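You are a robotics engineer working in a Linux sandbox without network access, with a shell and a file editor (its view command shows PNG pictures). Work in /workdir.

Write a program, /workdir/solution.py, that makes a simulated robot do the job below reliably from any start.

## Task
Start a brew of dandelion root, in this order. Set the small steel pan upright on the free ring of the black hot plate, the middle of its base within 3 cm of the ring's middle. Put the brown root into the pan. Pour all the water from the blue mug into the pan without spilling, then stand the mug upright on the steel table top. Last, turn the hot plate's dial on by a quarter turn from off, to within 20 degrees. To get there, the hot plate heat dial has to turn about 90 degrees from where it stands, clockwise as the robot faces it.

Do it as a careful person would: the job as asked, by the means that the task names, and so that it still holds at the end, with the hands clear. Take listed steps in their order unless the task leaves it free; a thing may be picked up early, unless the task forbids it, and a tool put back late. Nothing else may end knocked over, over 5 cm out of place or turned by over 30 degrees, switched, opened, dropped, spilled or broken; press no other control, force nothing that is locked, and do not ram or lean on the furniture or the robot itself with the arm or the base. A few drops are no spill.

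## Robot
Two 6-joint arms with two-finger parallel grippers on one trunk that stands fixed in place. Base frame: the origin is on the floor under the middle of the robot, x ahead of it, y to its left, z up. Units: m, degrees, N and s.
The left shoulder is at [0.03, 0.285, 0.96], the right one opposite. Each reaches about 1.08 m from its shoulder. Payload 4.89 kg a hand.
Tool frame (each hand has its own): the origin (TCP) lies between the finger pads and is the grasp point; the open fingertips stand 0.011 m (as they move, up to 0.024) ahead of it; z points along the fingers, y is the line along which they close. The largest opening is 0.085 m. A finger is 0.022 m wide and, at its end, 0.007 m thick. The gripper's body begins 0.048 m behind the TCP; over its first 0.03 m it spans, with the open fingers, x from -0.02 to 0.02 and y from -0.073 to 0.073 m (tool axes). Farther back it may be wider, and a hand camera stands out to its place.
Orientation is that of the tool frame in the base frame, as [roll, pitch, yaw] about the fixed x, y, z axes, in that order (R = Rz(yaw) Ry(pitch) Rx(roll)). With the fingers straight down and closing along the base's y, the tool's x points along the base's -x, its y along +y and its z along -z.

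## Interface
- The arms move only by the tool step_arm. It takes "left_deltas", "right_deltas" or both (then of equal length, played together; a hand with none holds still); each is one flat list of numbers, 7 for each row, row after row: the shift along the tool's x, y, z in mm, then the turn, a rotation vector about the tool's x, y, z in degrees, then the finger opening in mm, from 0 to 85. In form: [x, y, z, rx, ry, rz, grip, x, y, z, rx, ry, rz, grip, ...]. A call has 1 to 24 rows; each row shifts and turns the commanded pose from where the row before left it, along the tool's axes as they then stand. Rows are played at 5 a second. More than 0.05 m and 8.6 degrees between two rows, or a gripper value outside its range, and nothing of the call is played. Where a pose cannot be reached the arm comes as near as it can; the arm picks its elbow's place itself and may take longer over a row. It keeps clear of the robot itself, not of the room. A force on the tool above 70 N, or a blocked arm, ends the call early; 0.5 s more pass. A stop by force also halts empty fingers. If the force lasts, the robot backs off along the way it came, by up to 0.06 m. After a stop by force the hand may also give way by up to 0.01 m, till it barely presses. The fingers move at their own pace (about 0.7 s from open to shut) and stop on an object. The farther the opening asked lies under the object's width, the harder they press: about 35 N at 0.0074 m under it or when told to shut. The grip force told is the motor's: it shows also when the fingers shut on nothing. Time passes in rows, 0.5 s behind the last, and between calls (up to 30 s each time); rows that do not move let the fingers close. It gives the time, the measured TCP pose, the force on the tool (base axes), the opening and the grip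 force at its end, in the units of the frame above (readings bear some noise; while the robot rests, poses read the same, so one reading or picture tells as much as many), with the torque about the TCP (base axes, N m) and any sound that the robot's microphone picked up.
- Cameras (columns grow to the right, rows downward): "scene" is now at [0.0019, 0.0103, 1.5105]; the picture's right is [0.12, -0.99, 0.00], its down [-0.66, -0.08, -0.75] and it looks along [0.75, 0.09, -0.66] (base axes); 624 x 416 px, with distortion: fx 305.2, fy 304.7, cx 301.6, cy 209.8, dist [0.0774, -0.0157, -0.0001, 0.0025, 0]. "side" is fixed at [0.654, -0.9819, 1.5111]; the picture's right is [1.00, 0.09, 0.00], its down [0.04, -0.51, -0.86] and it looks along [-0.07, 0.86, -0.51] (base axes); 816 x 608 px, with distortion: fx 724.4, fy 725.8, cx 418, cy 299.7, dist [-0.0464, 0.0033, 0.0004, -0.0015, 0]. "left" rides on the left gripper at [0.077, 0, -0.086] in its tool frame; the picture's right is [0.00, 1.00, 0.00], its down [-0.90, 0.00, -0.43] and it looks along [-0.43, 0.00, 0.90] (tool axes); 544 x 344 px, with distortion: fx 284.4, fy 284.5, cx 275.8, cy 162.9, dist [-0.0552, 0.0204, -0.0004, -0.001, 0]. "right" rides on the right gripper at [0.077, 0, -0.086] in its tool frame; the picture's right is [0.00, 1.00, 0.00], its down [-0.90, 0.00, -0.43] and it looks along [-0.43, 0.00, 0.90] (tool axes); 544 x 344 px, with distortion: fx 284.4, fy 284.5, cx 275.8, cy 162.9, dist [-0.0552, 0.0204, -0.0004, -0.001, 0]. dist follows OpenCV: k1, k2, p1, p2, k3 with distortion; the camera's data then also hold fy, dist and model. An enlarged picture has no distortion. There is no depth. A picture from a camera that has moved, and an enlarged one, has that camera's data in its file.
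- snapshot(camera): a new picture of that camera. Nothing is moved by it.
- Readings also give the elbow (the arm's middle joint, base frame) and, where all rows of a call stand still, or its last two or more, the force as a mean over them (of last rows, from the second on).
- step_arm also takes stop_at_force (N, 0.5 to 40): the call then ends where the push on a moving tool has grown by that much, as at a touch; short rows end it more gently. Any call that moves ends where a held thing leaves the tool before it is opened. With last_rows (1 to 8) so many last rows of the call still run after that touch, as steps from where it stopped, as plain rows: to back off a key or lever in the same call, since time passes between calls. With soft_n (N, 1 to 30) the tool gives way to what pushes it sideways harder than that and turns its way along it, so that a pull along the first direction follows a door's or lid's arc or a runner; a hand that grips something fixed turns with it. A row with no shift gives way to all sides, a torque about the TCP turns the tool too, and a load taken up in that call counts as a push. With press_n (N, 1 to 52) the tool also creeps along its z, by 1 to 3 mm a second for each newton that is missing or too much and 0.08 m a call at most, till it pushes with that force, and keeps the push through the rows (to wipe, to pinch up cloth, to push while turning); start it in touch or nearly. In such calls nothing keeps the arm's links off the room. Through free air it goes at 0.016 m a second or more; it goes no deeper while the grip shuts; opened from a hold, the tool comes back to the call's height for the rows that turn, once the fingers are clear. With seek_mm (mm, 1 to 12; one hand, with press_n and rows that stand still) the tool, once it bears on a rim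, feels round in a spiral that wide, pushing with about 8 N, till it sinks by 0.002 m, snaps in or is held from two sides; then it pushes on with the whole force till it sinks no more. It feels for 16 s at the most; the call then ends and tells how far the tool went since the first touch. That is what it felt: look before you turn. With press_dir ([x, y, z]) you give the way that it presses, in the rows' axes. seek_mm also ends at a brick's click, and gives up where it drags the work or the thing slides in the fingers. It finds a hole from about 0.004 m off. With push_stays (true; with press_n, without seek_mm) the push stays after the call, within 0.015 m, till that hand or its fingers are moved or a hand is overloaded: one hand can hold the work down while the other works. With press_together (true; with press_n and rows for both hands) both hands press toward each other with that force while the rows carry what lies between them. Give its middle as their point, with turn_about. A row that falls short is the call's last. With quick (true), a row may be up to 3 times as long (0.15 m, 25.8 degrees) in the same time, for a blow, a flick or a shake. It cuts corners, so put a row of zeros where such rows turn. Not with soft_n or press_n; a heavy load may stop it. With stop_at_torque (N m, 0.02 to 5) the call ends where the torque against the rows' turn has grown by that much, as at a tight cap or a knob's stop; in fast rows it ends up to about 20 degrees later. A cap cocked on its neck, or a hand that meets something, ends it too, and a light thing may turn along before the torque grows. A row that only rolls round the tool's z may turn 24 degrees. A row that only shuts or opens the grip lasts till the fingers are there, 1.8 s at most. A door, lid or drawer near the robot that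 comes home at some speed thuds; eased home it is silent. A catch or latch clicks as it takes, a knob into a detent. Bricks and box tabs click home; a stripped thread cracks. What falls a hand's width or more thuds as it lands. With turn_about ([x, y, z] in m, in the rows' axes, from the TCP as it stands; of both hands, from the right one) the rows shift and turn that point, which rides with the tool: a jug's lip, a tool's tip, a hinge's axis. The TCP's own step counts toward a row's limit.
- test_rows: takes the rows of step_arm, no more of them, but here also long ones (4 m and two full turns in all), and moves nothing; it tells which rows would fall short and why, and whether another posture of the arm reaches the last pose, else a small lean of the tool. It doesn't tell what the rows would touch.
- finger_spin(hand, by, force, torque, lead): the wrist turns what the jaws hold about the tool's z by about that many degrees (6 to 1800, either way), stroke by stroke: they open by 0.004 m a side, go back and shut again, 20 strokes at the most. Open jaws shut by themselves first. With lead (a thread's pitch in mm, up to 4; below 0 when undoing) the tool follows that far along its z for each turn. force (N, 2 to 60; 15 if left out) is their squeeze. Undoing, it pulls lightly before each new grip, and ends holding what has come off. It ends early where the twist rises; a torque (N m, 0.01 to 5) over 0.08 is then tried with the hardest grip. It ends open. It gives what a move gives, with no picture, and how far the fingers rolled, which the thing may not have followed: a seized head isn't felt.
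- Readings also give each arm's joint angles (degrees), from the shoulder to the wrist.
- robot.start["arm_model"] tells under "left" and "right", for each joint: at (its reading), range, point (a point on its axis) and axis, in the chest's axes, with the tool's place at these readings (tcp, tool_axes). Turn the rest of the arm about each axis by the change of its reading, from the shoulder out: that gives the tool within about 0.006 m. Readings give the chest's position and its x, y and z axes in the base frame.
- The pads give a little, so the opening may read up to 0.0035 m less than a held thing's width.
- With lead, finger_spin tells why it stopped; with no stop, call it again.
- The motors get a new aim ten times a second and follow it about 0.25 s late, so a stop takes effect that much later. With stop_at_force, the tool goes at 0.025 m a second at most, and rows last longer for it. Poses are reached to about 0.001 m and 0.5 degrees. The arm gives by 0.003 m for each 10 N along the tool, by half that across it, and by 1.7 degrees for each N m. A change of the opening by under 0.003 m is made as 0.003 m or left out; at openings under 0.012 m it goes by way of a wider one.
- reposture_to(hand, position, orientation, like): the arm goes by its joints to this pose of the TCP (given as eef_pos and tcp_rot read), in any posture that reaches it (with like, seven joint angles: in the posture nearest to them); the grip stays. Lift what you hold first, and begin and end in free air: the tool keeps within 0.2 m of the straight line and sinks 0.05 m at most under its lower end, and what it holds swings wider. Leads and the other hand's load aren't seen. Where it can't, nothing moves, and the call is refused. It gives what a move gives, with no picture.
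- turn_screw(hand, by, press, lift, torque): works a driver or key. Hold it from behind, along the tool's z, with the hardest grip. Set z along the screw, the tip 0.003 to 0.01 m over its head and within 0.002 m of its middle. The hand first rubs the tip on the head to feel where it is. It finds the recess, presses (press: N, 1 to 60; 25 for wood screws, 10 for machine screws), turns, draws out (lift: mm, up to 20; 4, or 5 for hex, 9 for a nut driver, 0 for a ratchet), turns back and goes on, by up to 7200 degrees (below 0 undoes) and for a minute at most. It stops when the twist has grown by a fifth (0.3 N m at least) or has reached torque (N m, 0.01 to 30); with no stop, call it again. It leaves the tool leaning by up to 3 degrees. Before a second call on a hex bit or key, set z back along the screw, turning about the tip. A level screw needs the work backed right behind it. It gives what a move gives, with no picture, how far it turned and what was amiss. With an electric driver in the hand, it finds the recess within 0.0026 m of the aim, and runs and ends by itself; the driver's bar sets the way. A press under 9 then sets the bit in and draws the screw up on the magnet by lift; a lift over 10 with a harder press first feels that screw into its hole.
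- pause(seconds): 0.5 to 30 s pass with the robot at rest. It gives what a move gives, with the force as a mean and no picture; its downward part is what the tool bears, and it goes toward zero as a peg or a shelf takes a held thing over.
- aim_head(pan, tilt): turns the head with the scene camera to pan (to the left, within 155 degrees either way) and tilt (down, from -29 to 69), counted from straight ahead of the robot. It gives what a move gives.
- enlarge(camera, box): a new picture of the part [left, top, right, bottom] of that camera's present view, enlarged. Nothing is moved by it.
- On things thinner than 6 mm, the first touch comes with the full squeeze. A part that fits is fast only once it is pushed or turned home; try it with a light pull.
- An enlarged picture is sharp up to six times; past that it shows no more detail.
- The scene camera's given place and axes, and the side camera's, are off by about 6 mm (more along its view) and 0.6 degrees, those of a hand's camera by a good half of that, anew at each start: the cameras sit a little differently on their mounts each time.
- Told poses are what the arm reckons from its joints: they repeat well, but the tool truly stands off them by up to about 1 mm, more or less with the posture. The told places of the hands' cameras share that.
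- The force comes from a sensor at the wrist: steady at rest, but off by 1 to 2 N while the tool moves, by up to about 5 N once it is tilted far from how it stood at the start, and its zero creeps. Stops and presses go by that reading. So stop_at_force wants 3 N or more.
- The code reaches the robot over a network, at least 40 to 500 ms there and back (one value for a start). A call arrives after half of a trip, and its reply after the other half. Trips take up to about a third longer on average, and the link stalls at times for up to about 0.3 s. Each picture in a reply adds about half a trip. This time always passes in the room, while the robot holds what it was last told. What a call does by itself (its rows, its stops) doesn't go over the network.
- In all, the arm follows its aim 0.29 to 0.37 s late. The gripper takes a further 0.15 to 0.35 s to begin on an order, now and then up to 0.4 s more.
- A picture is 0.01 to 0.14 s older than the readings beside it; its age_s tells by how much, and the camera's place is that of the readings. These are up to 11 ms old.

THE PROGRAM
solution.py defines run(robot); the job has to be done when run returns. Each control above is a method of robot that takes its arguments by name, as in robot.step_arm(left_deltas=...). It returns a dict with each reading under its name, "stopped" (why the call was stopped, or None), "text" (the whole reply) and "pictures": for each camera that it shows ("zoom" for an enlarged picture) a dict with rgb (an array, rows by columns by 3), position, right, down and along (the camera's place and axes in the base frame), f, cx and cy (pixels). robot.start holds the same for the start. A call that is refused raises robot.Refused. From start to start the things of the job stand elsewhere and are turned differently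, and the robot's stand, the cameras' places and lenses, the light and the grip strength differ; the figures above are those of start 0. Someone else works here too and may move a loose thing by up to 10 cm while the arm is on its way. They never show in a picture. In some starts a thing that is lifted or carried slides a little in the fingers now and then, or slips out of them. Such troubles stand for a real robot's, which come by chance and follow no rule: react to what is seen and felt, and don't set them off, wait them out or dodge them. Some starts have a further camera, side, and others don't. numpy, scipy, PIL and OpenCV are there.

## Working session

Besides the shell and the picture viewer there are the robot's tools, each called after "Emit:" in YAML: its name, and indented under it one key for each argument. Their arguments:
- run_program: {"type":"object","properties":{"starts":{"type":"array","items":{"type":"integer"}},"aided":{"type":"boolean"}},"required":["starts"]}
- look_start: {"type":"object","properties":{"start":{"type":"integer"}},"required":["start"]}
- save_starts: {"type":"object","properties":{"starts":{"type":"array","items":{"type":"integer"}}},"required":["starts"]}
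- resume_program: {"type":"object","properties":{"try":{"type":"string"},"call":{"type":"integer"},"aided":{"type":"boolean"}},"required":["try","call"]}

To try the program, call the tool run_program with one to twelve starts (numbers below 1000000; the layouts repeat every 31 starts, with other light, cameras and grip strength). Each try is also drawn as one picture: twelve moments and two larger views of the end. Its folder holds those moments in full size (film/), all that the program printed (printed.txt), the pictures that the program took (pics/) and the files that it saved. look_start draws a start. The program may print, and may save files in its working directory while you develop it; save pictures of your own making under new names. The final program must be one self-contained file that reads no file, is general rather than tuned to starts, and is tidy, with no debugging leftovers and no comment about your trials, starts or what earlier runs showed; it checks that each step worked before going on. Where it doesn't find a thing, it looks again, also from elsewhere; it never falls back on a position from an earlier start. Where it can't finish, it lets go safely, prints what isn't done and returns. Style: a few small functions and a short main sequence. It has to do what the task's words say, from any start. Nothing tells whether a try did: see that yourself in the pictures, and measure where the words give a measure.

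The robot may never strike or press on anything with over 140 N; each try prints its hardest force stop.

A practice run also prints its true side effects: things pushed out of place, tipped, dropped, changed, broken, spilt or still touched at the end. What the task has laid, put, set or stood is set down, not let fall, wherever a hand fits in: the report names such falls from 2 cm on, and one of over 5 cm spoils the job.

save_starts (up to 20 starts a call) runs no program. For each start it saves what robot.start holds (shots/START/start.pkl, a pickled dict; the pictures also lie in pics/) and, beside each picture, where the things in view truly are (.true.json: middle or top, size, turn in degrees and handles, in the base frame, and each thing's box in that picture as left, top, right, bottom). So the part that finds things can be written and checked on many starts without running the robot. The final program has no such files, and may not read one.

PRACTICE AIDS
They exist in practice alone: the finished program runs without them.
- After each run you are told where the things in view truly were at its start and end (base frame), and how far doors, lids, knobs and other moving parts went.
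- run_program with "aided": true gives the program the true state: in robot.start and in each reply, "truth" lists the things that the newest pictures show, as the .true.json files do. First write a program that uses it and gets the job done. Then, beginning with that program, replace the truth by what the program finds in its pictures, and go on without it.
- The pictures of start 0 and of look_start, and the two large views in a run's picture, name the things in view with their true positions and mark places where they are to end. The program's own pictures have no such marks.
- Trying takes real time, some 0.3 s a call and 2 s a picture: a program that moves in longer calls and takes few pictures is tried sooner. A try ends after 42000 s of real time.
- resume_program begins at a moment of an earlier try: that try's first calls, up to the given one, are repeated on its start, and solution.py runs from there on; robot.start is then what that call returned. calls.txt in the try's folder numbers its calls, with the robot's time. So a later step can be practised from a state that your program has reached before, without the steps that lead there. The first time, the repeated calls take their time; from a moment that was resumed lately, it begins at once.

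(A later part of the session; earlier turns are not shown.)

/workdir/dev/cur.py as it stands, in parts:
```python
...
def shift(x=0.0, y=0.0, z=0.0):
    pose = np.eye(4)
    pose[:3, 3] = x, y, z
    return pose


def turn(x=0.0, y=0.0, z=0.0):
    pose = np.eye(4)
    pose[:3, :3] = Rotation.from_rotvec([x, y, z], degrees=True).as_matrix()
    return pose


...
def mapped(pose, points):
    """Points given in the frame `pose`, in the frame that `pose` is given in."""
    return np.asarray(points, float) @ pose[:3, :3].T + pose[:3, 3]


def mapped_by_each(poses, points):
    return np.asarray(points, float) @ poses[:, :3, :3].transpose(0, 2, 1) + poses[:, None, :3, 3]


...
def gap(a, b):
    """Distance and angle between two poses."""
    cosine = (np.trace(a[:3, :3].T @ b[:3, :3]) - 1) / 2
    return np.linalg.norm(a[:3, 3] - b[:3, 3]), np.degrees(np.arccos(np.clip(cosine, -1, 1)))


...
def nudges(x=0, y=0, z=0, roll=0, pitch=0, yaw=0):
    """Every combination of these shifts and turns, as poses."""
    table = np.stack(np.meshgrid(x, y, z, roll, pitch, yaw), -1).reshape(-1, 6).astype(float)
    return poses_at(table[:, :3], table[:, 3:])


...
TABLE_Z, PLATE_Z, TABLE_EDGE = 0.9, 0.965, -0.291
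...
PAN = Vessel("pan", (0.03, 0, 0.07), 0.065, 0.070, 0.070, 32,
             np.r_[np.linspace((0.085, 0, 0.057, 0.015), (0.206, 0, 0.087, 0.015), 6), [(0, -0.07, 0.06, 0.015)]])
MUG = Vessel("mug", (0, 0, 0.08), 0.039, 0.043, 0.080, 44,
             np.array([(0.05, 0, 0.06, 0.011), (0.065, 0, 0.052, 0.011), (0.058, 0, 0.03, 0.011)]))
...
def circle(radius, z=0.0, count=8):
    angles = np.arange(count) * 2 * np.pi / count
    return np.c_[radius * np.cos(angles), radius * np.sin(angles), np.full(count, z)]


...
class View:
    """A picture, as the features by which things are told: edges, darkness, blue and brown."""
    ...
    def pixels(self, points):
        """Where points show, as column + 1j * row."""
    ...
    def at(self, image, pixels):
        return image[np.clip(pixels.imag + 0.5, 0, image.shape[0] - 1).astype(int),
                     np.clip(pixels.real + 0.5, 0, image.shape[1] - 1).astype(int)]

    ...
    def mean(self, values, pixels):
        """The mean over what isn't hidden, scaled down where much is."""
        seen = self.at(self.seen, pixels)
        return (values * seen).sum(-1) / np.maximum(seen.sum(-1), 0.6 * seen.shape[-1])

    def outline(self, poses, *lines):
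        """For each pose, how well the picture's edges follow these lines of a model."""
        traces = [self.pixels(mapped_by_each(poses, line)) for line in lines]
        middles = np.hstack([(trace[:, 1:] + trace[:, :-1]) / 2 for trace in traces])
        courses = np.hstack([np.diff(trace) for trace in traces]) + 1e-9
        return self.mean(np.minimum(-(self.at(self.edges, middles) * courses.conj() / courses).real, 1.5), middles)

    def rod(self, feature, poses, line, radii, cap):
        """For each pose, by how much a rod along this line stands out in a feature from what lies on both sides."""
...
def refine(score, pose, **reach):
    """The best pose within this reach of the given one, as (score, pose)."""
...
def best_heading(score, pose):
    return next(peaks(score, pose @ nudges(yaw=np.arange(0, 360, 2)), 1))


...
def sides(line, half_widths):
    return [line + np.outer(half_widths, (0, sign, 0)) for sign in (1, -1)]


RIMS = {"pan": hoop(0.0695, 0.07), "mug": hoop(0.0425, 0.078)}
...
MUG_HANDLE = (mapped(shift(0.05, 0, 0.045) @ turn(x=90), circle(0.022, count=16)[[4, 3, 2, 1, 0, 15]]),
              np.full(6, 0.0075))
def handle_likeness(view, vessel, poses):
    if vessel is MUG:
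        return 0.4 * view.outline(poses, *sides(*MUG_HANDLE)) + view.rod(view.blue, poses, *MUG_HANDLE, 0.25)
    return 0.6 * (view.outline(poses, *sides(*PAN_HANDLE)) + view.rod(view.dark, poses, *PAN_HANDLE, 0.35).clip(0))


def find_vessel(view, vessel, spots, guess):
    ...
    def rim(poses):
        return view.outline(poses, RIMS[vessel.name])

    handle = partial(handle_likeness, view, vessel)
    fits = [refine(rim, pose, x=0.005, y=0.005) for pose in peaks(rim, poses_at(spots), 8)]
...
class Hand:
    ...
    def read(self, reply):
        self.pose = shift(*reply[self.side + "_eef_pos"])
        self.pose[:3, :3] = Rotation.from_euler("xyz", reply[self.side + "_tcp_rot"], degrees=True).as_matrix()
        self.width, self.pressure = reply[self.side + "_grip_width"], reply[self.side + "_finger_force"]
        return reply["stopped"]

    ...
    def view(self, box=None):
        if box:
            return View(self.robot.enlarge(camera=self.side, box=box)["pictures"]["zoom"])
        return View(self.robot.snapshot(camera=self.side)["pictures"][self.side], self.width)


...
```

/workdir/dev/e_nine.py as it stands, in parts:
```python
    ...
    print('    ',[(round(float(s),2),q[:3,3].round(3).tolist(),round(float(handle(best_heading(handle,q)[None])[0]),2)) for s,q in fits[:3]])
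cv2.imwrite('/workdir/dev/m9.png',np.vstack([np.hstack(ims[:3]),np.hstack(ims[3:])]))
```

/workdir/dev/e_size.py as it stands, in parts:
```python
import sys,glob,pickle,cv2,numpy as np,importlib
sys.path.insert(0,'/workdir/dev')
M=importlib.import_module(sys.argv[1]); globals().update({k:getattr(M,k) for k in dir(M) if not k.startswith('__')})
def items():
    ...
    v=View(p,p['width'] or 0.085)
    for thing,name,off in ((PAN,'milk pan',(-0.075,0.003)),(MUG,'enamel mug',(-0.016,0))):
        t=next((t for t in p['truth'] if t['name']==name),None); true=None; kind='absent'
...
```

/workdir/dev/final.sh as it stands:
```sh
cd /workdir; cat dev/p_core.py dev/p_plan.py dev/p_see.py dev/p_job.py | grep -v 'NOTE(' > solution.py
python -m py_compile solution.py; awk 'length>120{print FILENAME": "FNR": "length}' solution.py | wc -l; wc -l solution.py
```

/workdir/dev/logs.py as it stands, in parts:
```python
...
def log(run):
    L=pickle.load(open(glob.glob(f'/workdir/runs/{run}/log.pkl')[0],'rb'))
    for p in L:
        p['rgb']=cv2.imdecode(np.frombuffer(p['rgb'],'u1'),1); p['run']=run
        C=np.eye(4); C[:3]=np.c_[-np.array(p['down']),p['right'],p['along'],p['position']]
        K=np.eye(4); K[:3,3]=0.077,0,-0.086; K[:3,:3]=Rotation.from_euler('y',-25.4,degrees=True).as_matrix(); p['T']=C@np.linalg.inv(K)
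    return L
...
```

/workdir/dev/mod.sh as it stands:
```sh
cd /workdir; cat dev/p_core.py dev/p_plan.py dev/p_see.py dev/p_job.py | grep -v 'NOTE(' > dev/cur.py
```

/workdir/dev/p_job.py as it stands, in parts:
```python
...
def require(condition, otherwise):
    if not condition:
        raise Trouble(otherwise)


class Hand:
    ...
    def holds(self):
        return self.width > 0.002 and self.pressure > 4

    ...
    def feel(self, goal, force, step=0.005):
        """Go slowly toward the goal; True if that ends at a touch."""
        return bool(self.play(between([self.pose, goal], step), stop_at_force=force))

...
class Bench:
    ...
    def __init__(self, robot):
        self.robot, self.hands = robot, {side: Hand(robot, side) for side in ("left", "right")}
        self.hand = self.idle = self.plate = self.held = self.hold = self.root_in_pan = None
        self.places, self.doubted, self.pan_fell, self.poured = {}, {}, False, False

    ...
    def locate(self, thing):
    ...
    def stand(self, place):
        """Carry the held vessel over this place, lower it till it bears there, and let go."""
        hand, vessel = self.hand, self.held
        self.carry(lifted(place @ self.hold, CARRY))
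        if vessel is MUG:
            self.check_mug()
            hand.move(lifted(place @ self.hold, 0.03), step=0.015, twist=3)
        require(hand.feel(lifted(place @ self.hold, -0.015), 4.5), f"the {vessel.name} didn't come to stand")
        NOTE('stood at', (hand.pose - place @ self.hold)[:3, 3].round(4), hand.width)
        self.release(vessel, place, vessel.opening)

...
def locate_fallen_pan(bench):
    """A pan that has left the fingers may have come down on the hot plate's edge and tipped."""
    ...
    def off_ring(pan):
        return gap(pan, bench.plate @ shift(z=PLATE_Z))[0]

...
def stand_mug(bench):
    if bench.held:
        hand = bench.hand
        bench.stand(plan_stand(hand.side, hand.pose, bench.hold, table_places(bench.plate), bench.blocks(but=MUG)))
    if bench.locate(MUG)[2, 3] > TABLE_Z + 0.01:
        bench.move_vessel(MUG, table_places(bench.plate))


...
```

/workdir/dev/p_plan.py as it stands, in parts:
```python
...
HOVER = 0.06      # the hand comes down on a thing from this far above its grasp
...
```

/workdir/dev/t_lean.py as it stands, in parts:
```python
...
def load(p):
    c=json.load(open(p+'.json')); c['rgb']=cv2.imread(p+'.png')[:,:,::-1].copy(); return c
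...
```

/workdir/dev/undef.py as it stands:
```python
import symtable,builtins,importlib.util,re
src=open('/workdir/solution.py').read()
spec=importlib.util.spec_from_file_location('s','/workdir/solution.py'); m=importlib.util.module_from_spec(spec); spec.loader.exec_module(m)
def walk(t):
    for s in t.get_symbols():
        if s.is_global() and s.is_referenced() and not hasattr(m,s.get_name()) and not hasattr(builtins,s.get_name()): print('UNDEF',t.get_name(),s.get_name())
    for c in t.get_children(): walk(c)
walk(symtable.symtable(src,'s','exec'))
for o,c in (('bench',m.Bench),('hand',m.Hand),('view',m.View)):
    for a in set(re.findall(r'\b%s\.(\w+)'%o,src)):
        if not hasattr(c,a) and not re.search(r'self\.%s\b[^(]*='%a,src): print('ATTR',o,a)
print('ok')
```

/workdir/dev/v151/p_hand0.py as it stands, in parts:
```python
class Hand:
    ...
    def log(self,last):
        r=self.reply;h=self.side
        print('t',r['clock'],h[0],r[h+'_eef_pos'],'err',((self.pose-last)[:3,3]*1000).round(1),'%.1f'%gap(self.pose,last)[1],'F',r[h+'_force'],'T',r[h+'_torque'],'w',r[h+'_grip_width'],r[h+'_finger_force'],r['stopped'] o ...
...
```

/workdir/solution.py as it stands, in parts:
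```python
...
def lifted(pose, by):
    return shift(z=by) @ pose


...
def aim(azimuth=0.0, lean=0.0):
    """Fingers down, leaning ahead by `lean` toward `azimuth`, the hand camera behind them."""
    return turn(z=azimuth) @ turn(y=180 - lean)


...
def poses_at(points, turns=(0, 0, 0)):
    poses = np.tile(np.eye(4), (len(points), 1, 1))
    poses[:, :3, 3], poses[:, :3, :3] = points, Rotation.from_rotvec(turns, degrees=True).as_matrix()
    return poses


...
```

```bash
cd /workdir; cat > dev/e_mugmiss.py <<'E'
import sys,glob,pickle,cv2,numpy as np
sys.path.insert(0,'/workdir/dev'); from vb import *
B=pickle.load(open('/workdir/dev/size_vb.pkl','rb')); ims=[]
for run,call,name,kind,r in B:
    if kind!='close' or r is not None: continue
    p=next(p for p in pickle.load(open(f'/workdir/runs/{run}/log.pkl','rb')) if p['call']==call); p=dict(p,rgb=cv2.imdecode(np.frombuffer(p['rgb'],'u1'),1)); v=View(p,0.085)
    thing,tn,off=(MUG,'enamel mug',(-0.016,0)) if name=='mug' else (PAN,'milk pan',(-0.075,0.003))
    t=next(t for t in p['truth'] if t['name']==tn); true=shift(*t['centre'][:2],TABLE_Z if t['centre'][2]<0.98 else PLATE_Z)@turn(z=t['yaw'])@shift(*off)
    s,P=refine(lambda P:v.outline(P,RIMS[name]),true,x=0.008,y=0.008); h=partial(handle_likeness,v,thing); Q=best_heading(h,P)
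    skin=v.at(v.blue,v.pixels(mapped(Q,np.r_[circle(MUG.wall,0.04,16),MUG_HANDLE[0]])))
    print(run,call,name,'rim %.2f handle %.2f (yaw err %.0f) blue %.2f'%(s,h(Q[None])[0],gap(Q,true)[1],np.sort(skin)[-5:].mean()-np.median(v.blue)))
    im=p['rgb'][83:243,196:356,::-1].copy(); cv2.putText(im,f'{run[9:]} {call}',(2,14),0,0.5,(0,0,255),1); ims.append(im)
while len(ims)%8: ims.append(0*ims[0])
cv2.imwrite('/workdir/dev/m9.png',np.vstack([np.hstack(ims[i:i+8]) for i in range(0,len(ims),8)]))
E
python dev/e_mugmiss.py
```

```text
156_start8 50 pan rim 0.86 handle 0.80 (yaw err 0) blue 0.08
140_start215 39 mug rim 1.31 handle 0.28 (yaw err 2) blue 0.32
134_start159 86 mug rim 1.40 handle 0.41 (yaw err 2) blue 0.40
129_start115 78 mug rim 1.33 handle 0.25 (yaw err 2) blue 0.42
121_start153 33 mug rim 1.28 handle 0.23 (yaw err 2) blue 0.30
121_start133 83 mug rim 1.33 handle 0.40 (yaw err 0) blue 0.38
121_start130 98 mug rim 1.30 handle 0.10 (yaw err 4) blue 0.36
121_start122 33 mug rim 1.20 handle 0.34 (yaw err 0) blue 0.33
121_start122 35 mug rim 1.29 handle 0.25 (yaw err 0) blue 0.40
121_start122 39 mug rim 1.31 handle 0.21 (yaw err 0) blue 0.38
094_start111 51 mug rim 1.33 handle 0.26 (yaw err 6) blue 0.39
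079_start99 80 mug rim 1.37 handle 0.03 (yaw err 44) blue 0.22
079_start97 105 mug rim 1.43 handle 0.28 (yaw err 4) blue 0.42
079_start96 59 mug rim 1.23 handle 0.29 (yaw err 2) blue 0.32
079_start91 60 mug rim 1.33 handle 0.21 (yaw err 6) blue 0.36
068_start88 90 mug rim 1.36 handle 0.05 (yaw err 6) blue 0.33
068_start88 92 mug rim 1.29 handle 0.26 (yaw err 4) blue 0.34
068_start85 80 mug rim 1.31 handle 0.03 (yaw err 4) blue 0.33
068_start85 82 mug rim 1.31 handle 0.25 (yaw err 2) blue 0.33
068_start85 86 mug rim 1.28 handle 0.08 (yaw err 132) blue 0.12
062_start73 79 mug rim 1.38 handle 0.15 (yaw err 4) blue 0.39
062_start68 88 mug rim 1.27 handle 0.14 (yaw err 4) blue 0.40
062_start68 90 mug rim 1.21 handle 0.08 (yaw err 2) blue 0.35
062_start67 86 mug rim 1.38 handle 0.07 (yaw err 4) blue 0.37
062_start66 81 mug rim 1.35 handle 0.03 (yaw err 70) blue 0.17
039_start64 11 pan rim 0.67 handle 0.35 (yaw err 10) blue 0.11
036_start53 85 mug rim 1.32 handle 0.33 (yaw err 2) blue 0.42
036_start52 66 mug rim 1.44 handle 0.07 (yaw err 156) blue 0.20
036_start52 95 mug rim 1.39 handle 0.06 (yaw err 62) blue 0.24
026_start34 58 mug rim 1.33 handle 0.29 (yaw err 2) blue 0.30
010_start20 51 mug rim 1.36 handle 0.16 (yaw err 4) blue 0.42
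010_start20 82 mug rim 1.39 handle 0.07 (yaw err 4) blue 0.37
```

View /workdir/dev/m9.png

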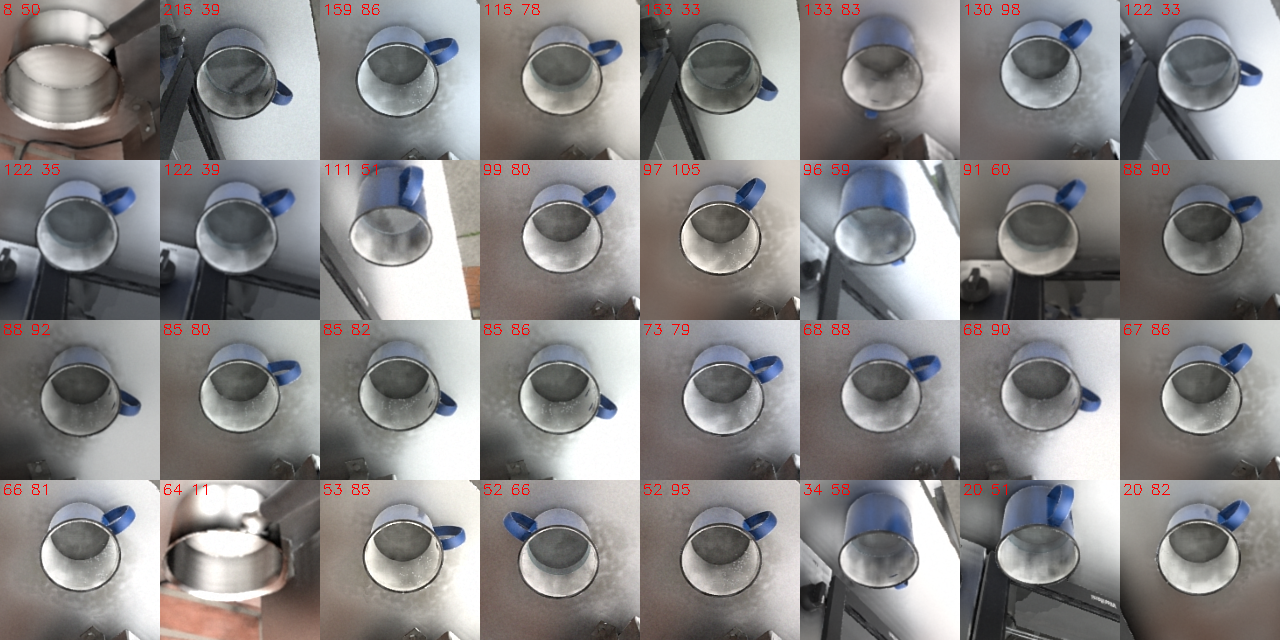

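```bash
cd /workdir; cat > dev/e_mugh.py <<'E'
import sys,glob,os,pickle,cv2,numpy as np
sys.path.insert(0,'/workdir/dev'); from vb import *
if not os.path.exists('/workdir/dev/mugset.pkl'):
    B=pickle.load(open('/workdir/dev/size_vb.pkl','rb')); S=[]; cur=None
    for run,call,name,kind,r in B:
        if name!='mug' or not (kind=='close' or r is not None and r[0]<0.02): continue
        if cur!=run: L=pickle.load(open(f'/workdir/runs/{run}/log.pkl','rb')); cur=run
        p=next(p for p in L if p['call']==call)
        t=next(t for t in p['truth'] if t['name']=='enamel mug'); true=shift(*t['centre'][:2],TABLE_Z if t['centre'][2]<0.98 else PLATE_Z)@turn(z=t['yaw'])@shift(-0.016)
        v=View(dict(p,rgb=cv2.imdecode(np.frombuffer(p['rgb'],'u1'),1)),0.085)
        S.append((run,kind,p,refine(lambda P:v.outline(P,RIMS['mug']),true,x=0.008,y=0.008)[1]))
    pickle.dump(S,open('/workdir/dev/mugset.pkl','wb'))
S=pickle.load(open('/workdir/dev/mugset.pkl','rb'))
def loop(idx,ys=(-0.004,0,0.004)):
    c=mapped(shift(0.05,0,0.045)@turn(x=90),circle(0.022,count=16)[idx]); return np.concatenate([c+(0,y,0) for y in ys])
def contrast(v,P,pts,a,cap):
    px=[v.pixels(mapped_by_each(P@turn(z=k),pts)) for k in (0,a,-a)]; b=[v.at(v.blue,q) for q in px]
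    return v.mean(np.clip((b[0]-np.maximum(b[1],b[2]))/cap,-1,1),px[0])
def contrast2(v,P,pts,a,cap):
    px=[v.pixels(mapped_by_each(P@turn(z=k),pts)) for k in (0,a,-a)]; b=[v.at(v.blue,q) for q in px]
    return v.mean(np.clip((b[0]-(b[1]+b[2])/2)/cap,-1,1),px[0])
top=[4,3,2,1,0,15]; full=[4,3,2,1,0,15,14,13]
V={'old':lambda v,P:handle_likeness(v,MUG,P),
 'top25':lambda v,P:contrast(v,P,loop(top),25,0.25),
 'top35':lambda v,P:contrast(v,P,loop(top),35,0.25),
 'full35':lambda v,P:contrast(v,P,loop(full),35,0.25),
 'top35m':lambda v,P:contrast2(v,P,loop(top),35,0.25),
 'line35m+o':lambda v,P:contrast2(v,P,MUG_HANDLE[0],35,0.25)+0.4*v.outline(P,*sides(*MUG_HANDLE)),
 'line35+o':lambda v,P:contrast(v,P,MUG_HANDLE[0],35,0.25)+0.4*v.outline(P,*sides(*MUG_HANDLE)),
 'line25m+o':lambda v,P:contrast2(v,P,MUG_HANDLE[0],25,0.25)+0.4*v.outline(P,*sides(*MUG_HANDLE))}
R={k:[] for k in V}; Y=np.arange(-180,180,2)
for run,kind,p,P in S:
    v=View(dict(p,rgb=cv2.imdecode(np.frombuffer(p['rgb'],'u1'),1)),0.085)
    for k,f in V.items():
        s=f(v,P@nudges(yaw=Y)); R[k].append((kind=='close',s.max(),abs(Y[s.argmax()]),s[abs(Y)>40].max()))
for k,r in R.items():
    r=np.array(r); c=r[r[:,0]==1]; w=r[r[:,0]==0]; ok=c[:,2]<=12
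    print('%-10s close: wrong %d, best wrong score %.2f, right p2/p5/p10'%(k,(~ok).sum(),c[~ok,1].max(initial=0)),np.percentile(c[ok,1],[2,5,10]).round(2),'rival max/p99',c[:,3].max().round(2),np.percentile(c[:,3],99).round(2),'yaw rms %.1f'%np.sqrt(np.mean(c[ok,2]**2)),'| wide wrong',(w[:,2]>15).sum(),'of',len(w))
E
python dev/e_mugh.py
```

```text
old        close: wrong 5, best wrong score 0.08, right p2/p5/p10 [0.11 0.25 0.35] rival max/p99 0.27 0.22 yaw rms 2.0 | wide wrong 55 of 333
top25      close: wrong 1, best wrong score 0.38, right p2/p5/p10 [0.46 0.56 0.72] rival max/p99 0.41 0.25 yaw rms 1.7 | wide wrong 86 of 333
top35      close: wrong 4, best wrong score 0.65, right p2/p5/p10 [0.57 0.68 0.79] rival max/p99 0.62 0.52 yaw rms 1.8 | wide wrong 119 of 333
full35     close: wrong 4, best wrong score 0.58, right p2/p5/p10 [0.47 0.53 0.7 ] rival max/p99 0.59 0.48 yaw rms 1.9 | wide wrong 129 of 333
top35m     close: wrong 3, best wrong score 0.73, right p2/p5/p10 [0.65 0.73 0.83] rival max/p99 0.71 0.63 yaw rms 1.8 | wide wrong 118 of 333
line35m+o  close: wrong 2, best wrong score 0.64, right p2/p5/p10 [0.73 0.95 1.12] rival max/p99 0.7 0.6 yaw rms 1.6 | wide wrong 73 of 333
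line35+o   close: wrong 2, best wrong score 0.75, right p2/p5/p10 [0.64 0.83 1.02] rival max/p99 0.53 0.48 yaw rms 1.6 | wide wrong 87 of 333
line25m+o  close: wrong 0, best wrong score 0.00, right p2/p5/p10 [0.61 0.86 1.06] rival max/p99 0.6 0.46 yaw rms 1.6 | wide wrong 66 of 333
```

```bash
cd /workdir; python - <<'E'
def sub(f,a,b,n=1):
    s=open(f).read(); assert s.count(a)==n,(f,a,s.count(a)); open(f,'w').write(s.replace(a,b))
sub('dev/p_see.py','''    if vessel is MUG:
        return 0.4 * view.outline(poses, *sides(*MUG_HANDLE)) + view.rod(view.blue, poses, *MUG_HANDLE, 0.25)
''','''    if vessel is MUG:
        on, *beside = (view.pixels(mapped_by_each(poses @ turn(z=angle), MUG_HANDLE[0])) for angle in (0, 25, -25))
        bluer = view.at(view.blue, on) - view.at(view.blue, np.array(beside)).mean(0)
        return 0.24 * view.outline(poses, *sides(*MUG_HANDLE)) + 0.6 * view.mean(np.clip(bluer / 0.25, -1, 1), on)
''')
sub('dev/p_see.py','''        return view.outline(poses, RIMS[vessel.name])

    handle = partial''','''        return np.max([view.outline(poses, RIMS[vessel.name] * (size, size, 1)) for size in sizes], 0)

    sizes = (1,) if guess is None else (0.96, 1, 1.035)  # from close by, the camera's error along its view shows
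    handle = partial''')
E
sh dev/mod.sh; cp dev/cur.py dev/vc.py; awk 'length>120{print FILENAME": "FNR": "$0}' dev/cur.py; export OMP_NUM_THREADS=1 OPENBLAS_NUM_THREADS=1; python dev/e_size.py vc > dev/size_vc.txt 2>&1; cat dev/size_vc.txt
```

```text
dev/cur.py: 362:     paths = [[top @ shift(x, 0, z) @ aim(azimuth, lean) @ shift(z=-0.024) for x, z in ((0.03, HOVER), (0.03, 0), (-0.08, 0))]
Still running in the background as job /tmp/bash_jobs.1000/9b22b59b5e6b (pid 11925).
```

```bash
cd /workdir; cat dev/size_vc.txt; python - <<'E'
def sub(f,a,b,n=1):
    s=open(f).read(); assert s.count(a)==n,(f,a,s.count(a)); open(f,'w').write(s.replace(a,b))
sub('dev/p_plan.py','''    paths = [[top @ shift(x, 0, z) @ aim(azimuth, lean) @ shift(z=-0.024) for x, z in ((0.03, HOVER), (0.03, 0), (-0.08, 0))]
             for lean, azimuth in product((20, 35, 50), (-90, -110, -70, 90, 110, 70))]
''','''    tips = top @ poses_at([(0.03, 0, HOVER), (0.03, 0, 0), (-0.08, 0, 0)])
    paths = [list(tips @ aim(azimuth, lean) @ shift(z=-0.024))
             for lean, azimuth in product((20, 35, 50), (-90, -110, -70, 90, 110, 70))]
''')
E
sh dev/final.sh; python dev/undef.py | grep -v "UNDEF top"; diff dev/final_151.py solution.py; cp solution.py dev/final_157.py
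```

```text
pan close 591 found 589 false 0 err mm rms 4.3 p95 7.5 yaw>15: 0
pan wide 676 found 206 false 1 err mm rms 6.2 p95 10.7 yaw>15: 0
pan absent 0 found 0 false 0  yaw>15: 0
mug close 270 found 265 false 0 err mm rms 4.2 p95 7.0 yaw>15: 0
mug wide 1006 found 319 false 2 err mm rms 5.5 p95 10.0 yaw>15: 61
mug absent 0 found 0 false 0  yaw>15: 0
0
1308 solution.py
ok
310c310,311
<         score = ease(side, [pose @ grasp, lifted(pose @ hold, 0.03), lifted(pose @ grasp, HOVER)], blocks, open_fingers)
---
>         path = [pose @ grasp, lifted(pose @ hold, 0.03), pose @ lifted(grasp, HOVER)]
>         score = ease(side, path, blocks, open_fingers)
357a359,367
> def plan_tip_back(side, pan, blocks):
>     """The path on which shut fingers push a pan that lies on its side at the top of its rim, toward its base."""
>     top = shift(*mapped(pan, PAN.middle)) @ turn(z=bearing(pan[:3, 2])) @ shift(z=PAN.rim - 0.015)
>     tips = top @ poses_at([(0.03, 0, HOVER), (0.03, 0, 0), (-0.08, 0, 0)])
>     paths = [list(tips @ aim(azimuth, lean) @ shift(z=-0.024))
>              for lean, azimuth in product((20, 35, 50), (-90, -110, -70, 90, 110, 70))]
>     return max(paths, key=lambda path: ease(side, path, blocks))
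> 
> 
650a661,668
> def handle_likeness(view, vessel, poses):
>     if vessel is MUG:
>         on, *beside = (view.pixels(mapped_by_each(poses @ turn(z=angle), MUG_HANDLE[0])) for angle in (0, 25, -25))
>         bluer = view.at(view.blue, on) - view.at(view.blue, np.array(beside)).mean(0)
>         return 0.24 * view.outline(poses, *sides(*MUG_HANDLE)) + 0.6 * view.mean(np.clip(bluer / 0.25, -1, 1), on)
>     return 0.6 * (view.outline(poses, *sides(*PAN_HANDLE)) + view.rod(view.dark, poses, *PAN_HANDLE, 0.35).clip(0))
> 
> 
654,659c672
<         return view.outline(poses, RIMS[vessel.name])
< 
<     def handle(poses):
<         if vessel is MUG:
<             return 0.4 * view.outline(poses, *sides(*MUG_HANDLE)) + view.rod(view.blue, poses, *MUG_HANDLE, 0.25)
<         return 0.6 * (view.outline(poses, *sides(*PAN_HANDLE)) + view.rod(view.dark, poses, *PAN_HANDLE, 0.35).clip(0))
---
>         return np.max([view.outline(poses, RIMS[vessel.name] * (size, size, 1)) for size in sizes], 0)
660a674,675
>     sizes = (1,) if guess is None else (0.96, 1, 1.035)  # from close by, the camera's error along its view shows
>     handle = partial(handle_likeness, view, vessel)
753a769,786
> def find_tipped_pan(views, plate):
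>     """The pan if several views agree that it leans on the hot plate's edge or lies on its side there, or else None."""
>     lines = silhouette(views[0], PAN, shift(*views[0].eye - (0.4, 0, 0)))  # as it shows from along its x
> 
>     def body(poses):
>         return np.mean([view.outline(turned_toward(view.eye, poses), *lines) for view in views], 0)
> 
>     def handle(poses):
>         return np.mean([handle_likeness(view, PAN, poses) for view in views], 0)
> 
>     spots = plate @ nudges(x=np.arange(-0.2, 0.2, 0.005), y=np.arange(0.14, 0.31, 0.005), z=TABLE_Z)
>     attitudes = [shift(z=0.062 * np.sin(np.radians(tilt))) @ turn(z=swing) @ turn(x=-tilt)
>                  for tilt, swing in product((0, 28, 36, 44, 52, 83), range(-45, 46, 9))]
>     rough = peaks(body, (spots[:, None] @ attitudes).reshape(-1, 4, 4), 3)
>     pose = best_above(0.48, [refine(body, pose, x=0.006, y=0.006, roll=5, pitch=5) for pose in rough])
>     return None if pose is None or pose[2, 2] > 0.96 else best_heading(handle, pose)
> 
> 
880c913
<         self.places, self.doubted, self.poured = {}, {}, False
---
>         self.places, self.doubted, self.pan_fell, self.poured = {}, {}, False, False
983c1016
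<         self.go(lifted(self.places[vessel.name] @ plan.grasp, HOVER), grip=opening)
---
>         self.go(self.places[vessel.name] @ lifted(plan.grasp, HOVER), grip=opening)
985,987c1018,1019
<         grasp = place @ plan.grasp
<         hand.move(lifted(grasp, HOVER - 0.01))
<         require(not hand.feel(grasp, 3.5), f"the hand met something on its way down to the {vessel.name}")
---
>         hand.move(place @ lifted(plan.grasp, HOVER - 0.01))
>         require(not hand.feel(place @ plan.grasp, 3.5), f"the hand met something on its way down to the {vessel.name}")
994c1026
<         self.held, self.places[vessel.name] = None, place
---
>         self.held, self.places[vessel.name], self.pan_fell = None, place, False
1048a1081,1082
>         elif self.held is PAN:
>             self.pan_fell = True
1056a1091,1107
> def locate_fallen_pan(bench):
>     """A pan that has left the fingers may have come down on the hot plate's edge and tipped."""
>     spot = mapped(bench.plate, (-0.03, 0.23, PLATE_Z))
>     views = [view for facing in circle(0.5, -0.87, 4) for view in bench.views(spot, 0.45, facing, 1)]
>     pan = find_tipped_pan(views, bench.plate) if views else None
>     if pan is None:
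>         return bench.locate(PAN)
>     bench.places["pan"] = pan
>     if pan[2, 2] < 0.3:
>         above, before, behind = plan_tip_back(bench.hand.side, pan, bench.blocks(but=PAN))
>         bench.go(above, grip=0)
>         require(not bench.hand.feel(before, 3.5), "the hand met something on its way down to the pan")
>         bench.hand.feel(behind, 10)
>         raise Trouble("the pan lay on its side and had to be tipped back")
>     return pan
> 
> 
1062c1113
<     if off_ring(bench.locate(PAN)) > 0.017:
---
>     if off_ring(locate_fallen_pan(bench) if bench.pan_fell else bench.locate(PAN)) > 0.017:
```

```bash
cd /workdir; python - <<'E'
def sub(f,a,b,n=1):
    s=open(f).read(); assert s.count(a)==n,(f,a,s.count(a)); open(f,'w').write(s.replace(a,b))
f='dev/p_job.py'
sub(f,"self.hand = self.idle = self.plate = self.held = self.hold = self.root_in_pan = None","self.hand = self.idle = self.plate = self.held = self.hold = self.fallen = self.root_in_pan = None")
sub(f,"self.places, self.doubted, self.pan_fell, self.poured = {}, {}, False, False","self.places, self.doubted, self.poured = {}, {}, False")
sub(f,"self.held, self.places[vessel.name], self.pan_fell = None, place, False","self.held, self.fallen, self.places[vessel.name] = None, None, place")
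sub(f,"""        elif self.held is PAN:
            self.pan_fell = True
""","""        elif self.held:
            self.fallen = self.held
""")
sub(f,"""    if off_ring(locate_fallen_pan(bench) if bench.pan_fell else bench.locate(PAN)) > 0.017:
""","""    pan = locate_fallen_pan(bench) if bench.fallen is PAN else bench.locate(PAN)
    if bench.fallen is PAN or off_ring(pan) > 0.017:
""")
sub(f,"    if bench.locate(MUG)[2, 3] > TABLE_Z + 0.01:","    if bench.locate(MUG)[2, 3] > TABLE_Z + 0.01 or bench.fallen is MUG:")
sub(f,'''        require(hand.feel(lifted(place @ self.hold, -0.015), 4.5), f"the {vessel.name} didn't come to stand")
''','''        touched = hand.feel(lifted(place @ self.hold, -0.015), 4.5)
        require(touched and hand.holds(), f"the {vessel.name} didn't come to stand")
''')
E
grep -h "stood at" runs/*/debug.txt | awk '{for(i=1;i<=NF;i++) if($i=="@") print $(i-1)}' | sort -n | awk 'NR<=4{print} END{print NR" in all"}'
sh dev/final.sh; python dev/undef.py | grep -v "UNDEF top"; cp solution.py dev/final_157.py; mkdir -p dev/v157; cp dev/p_*.py dev/v157/
```

```text
0.0026
0.0036
0.0047
0.0047
355 in all
0
1310 solution.py
ok
```

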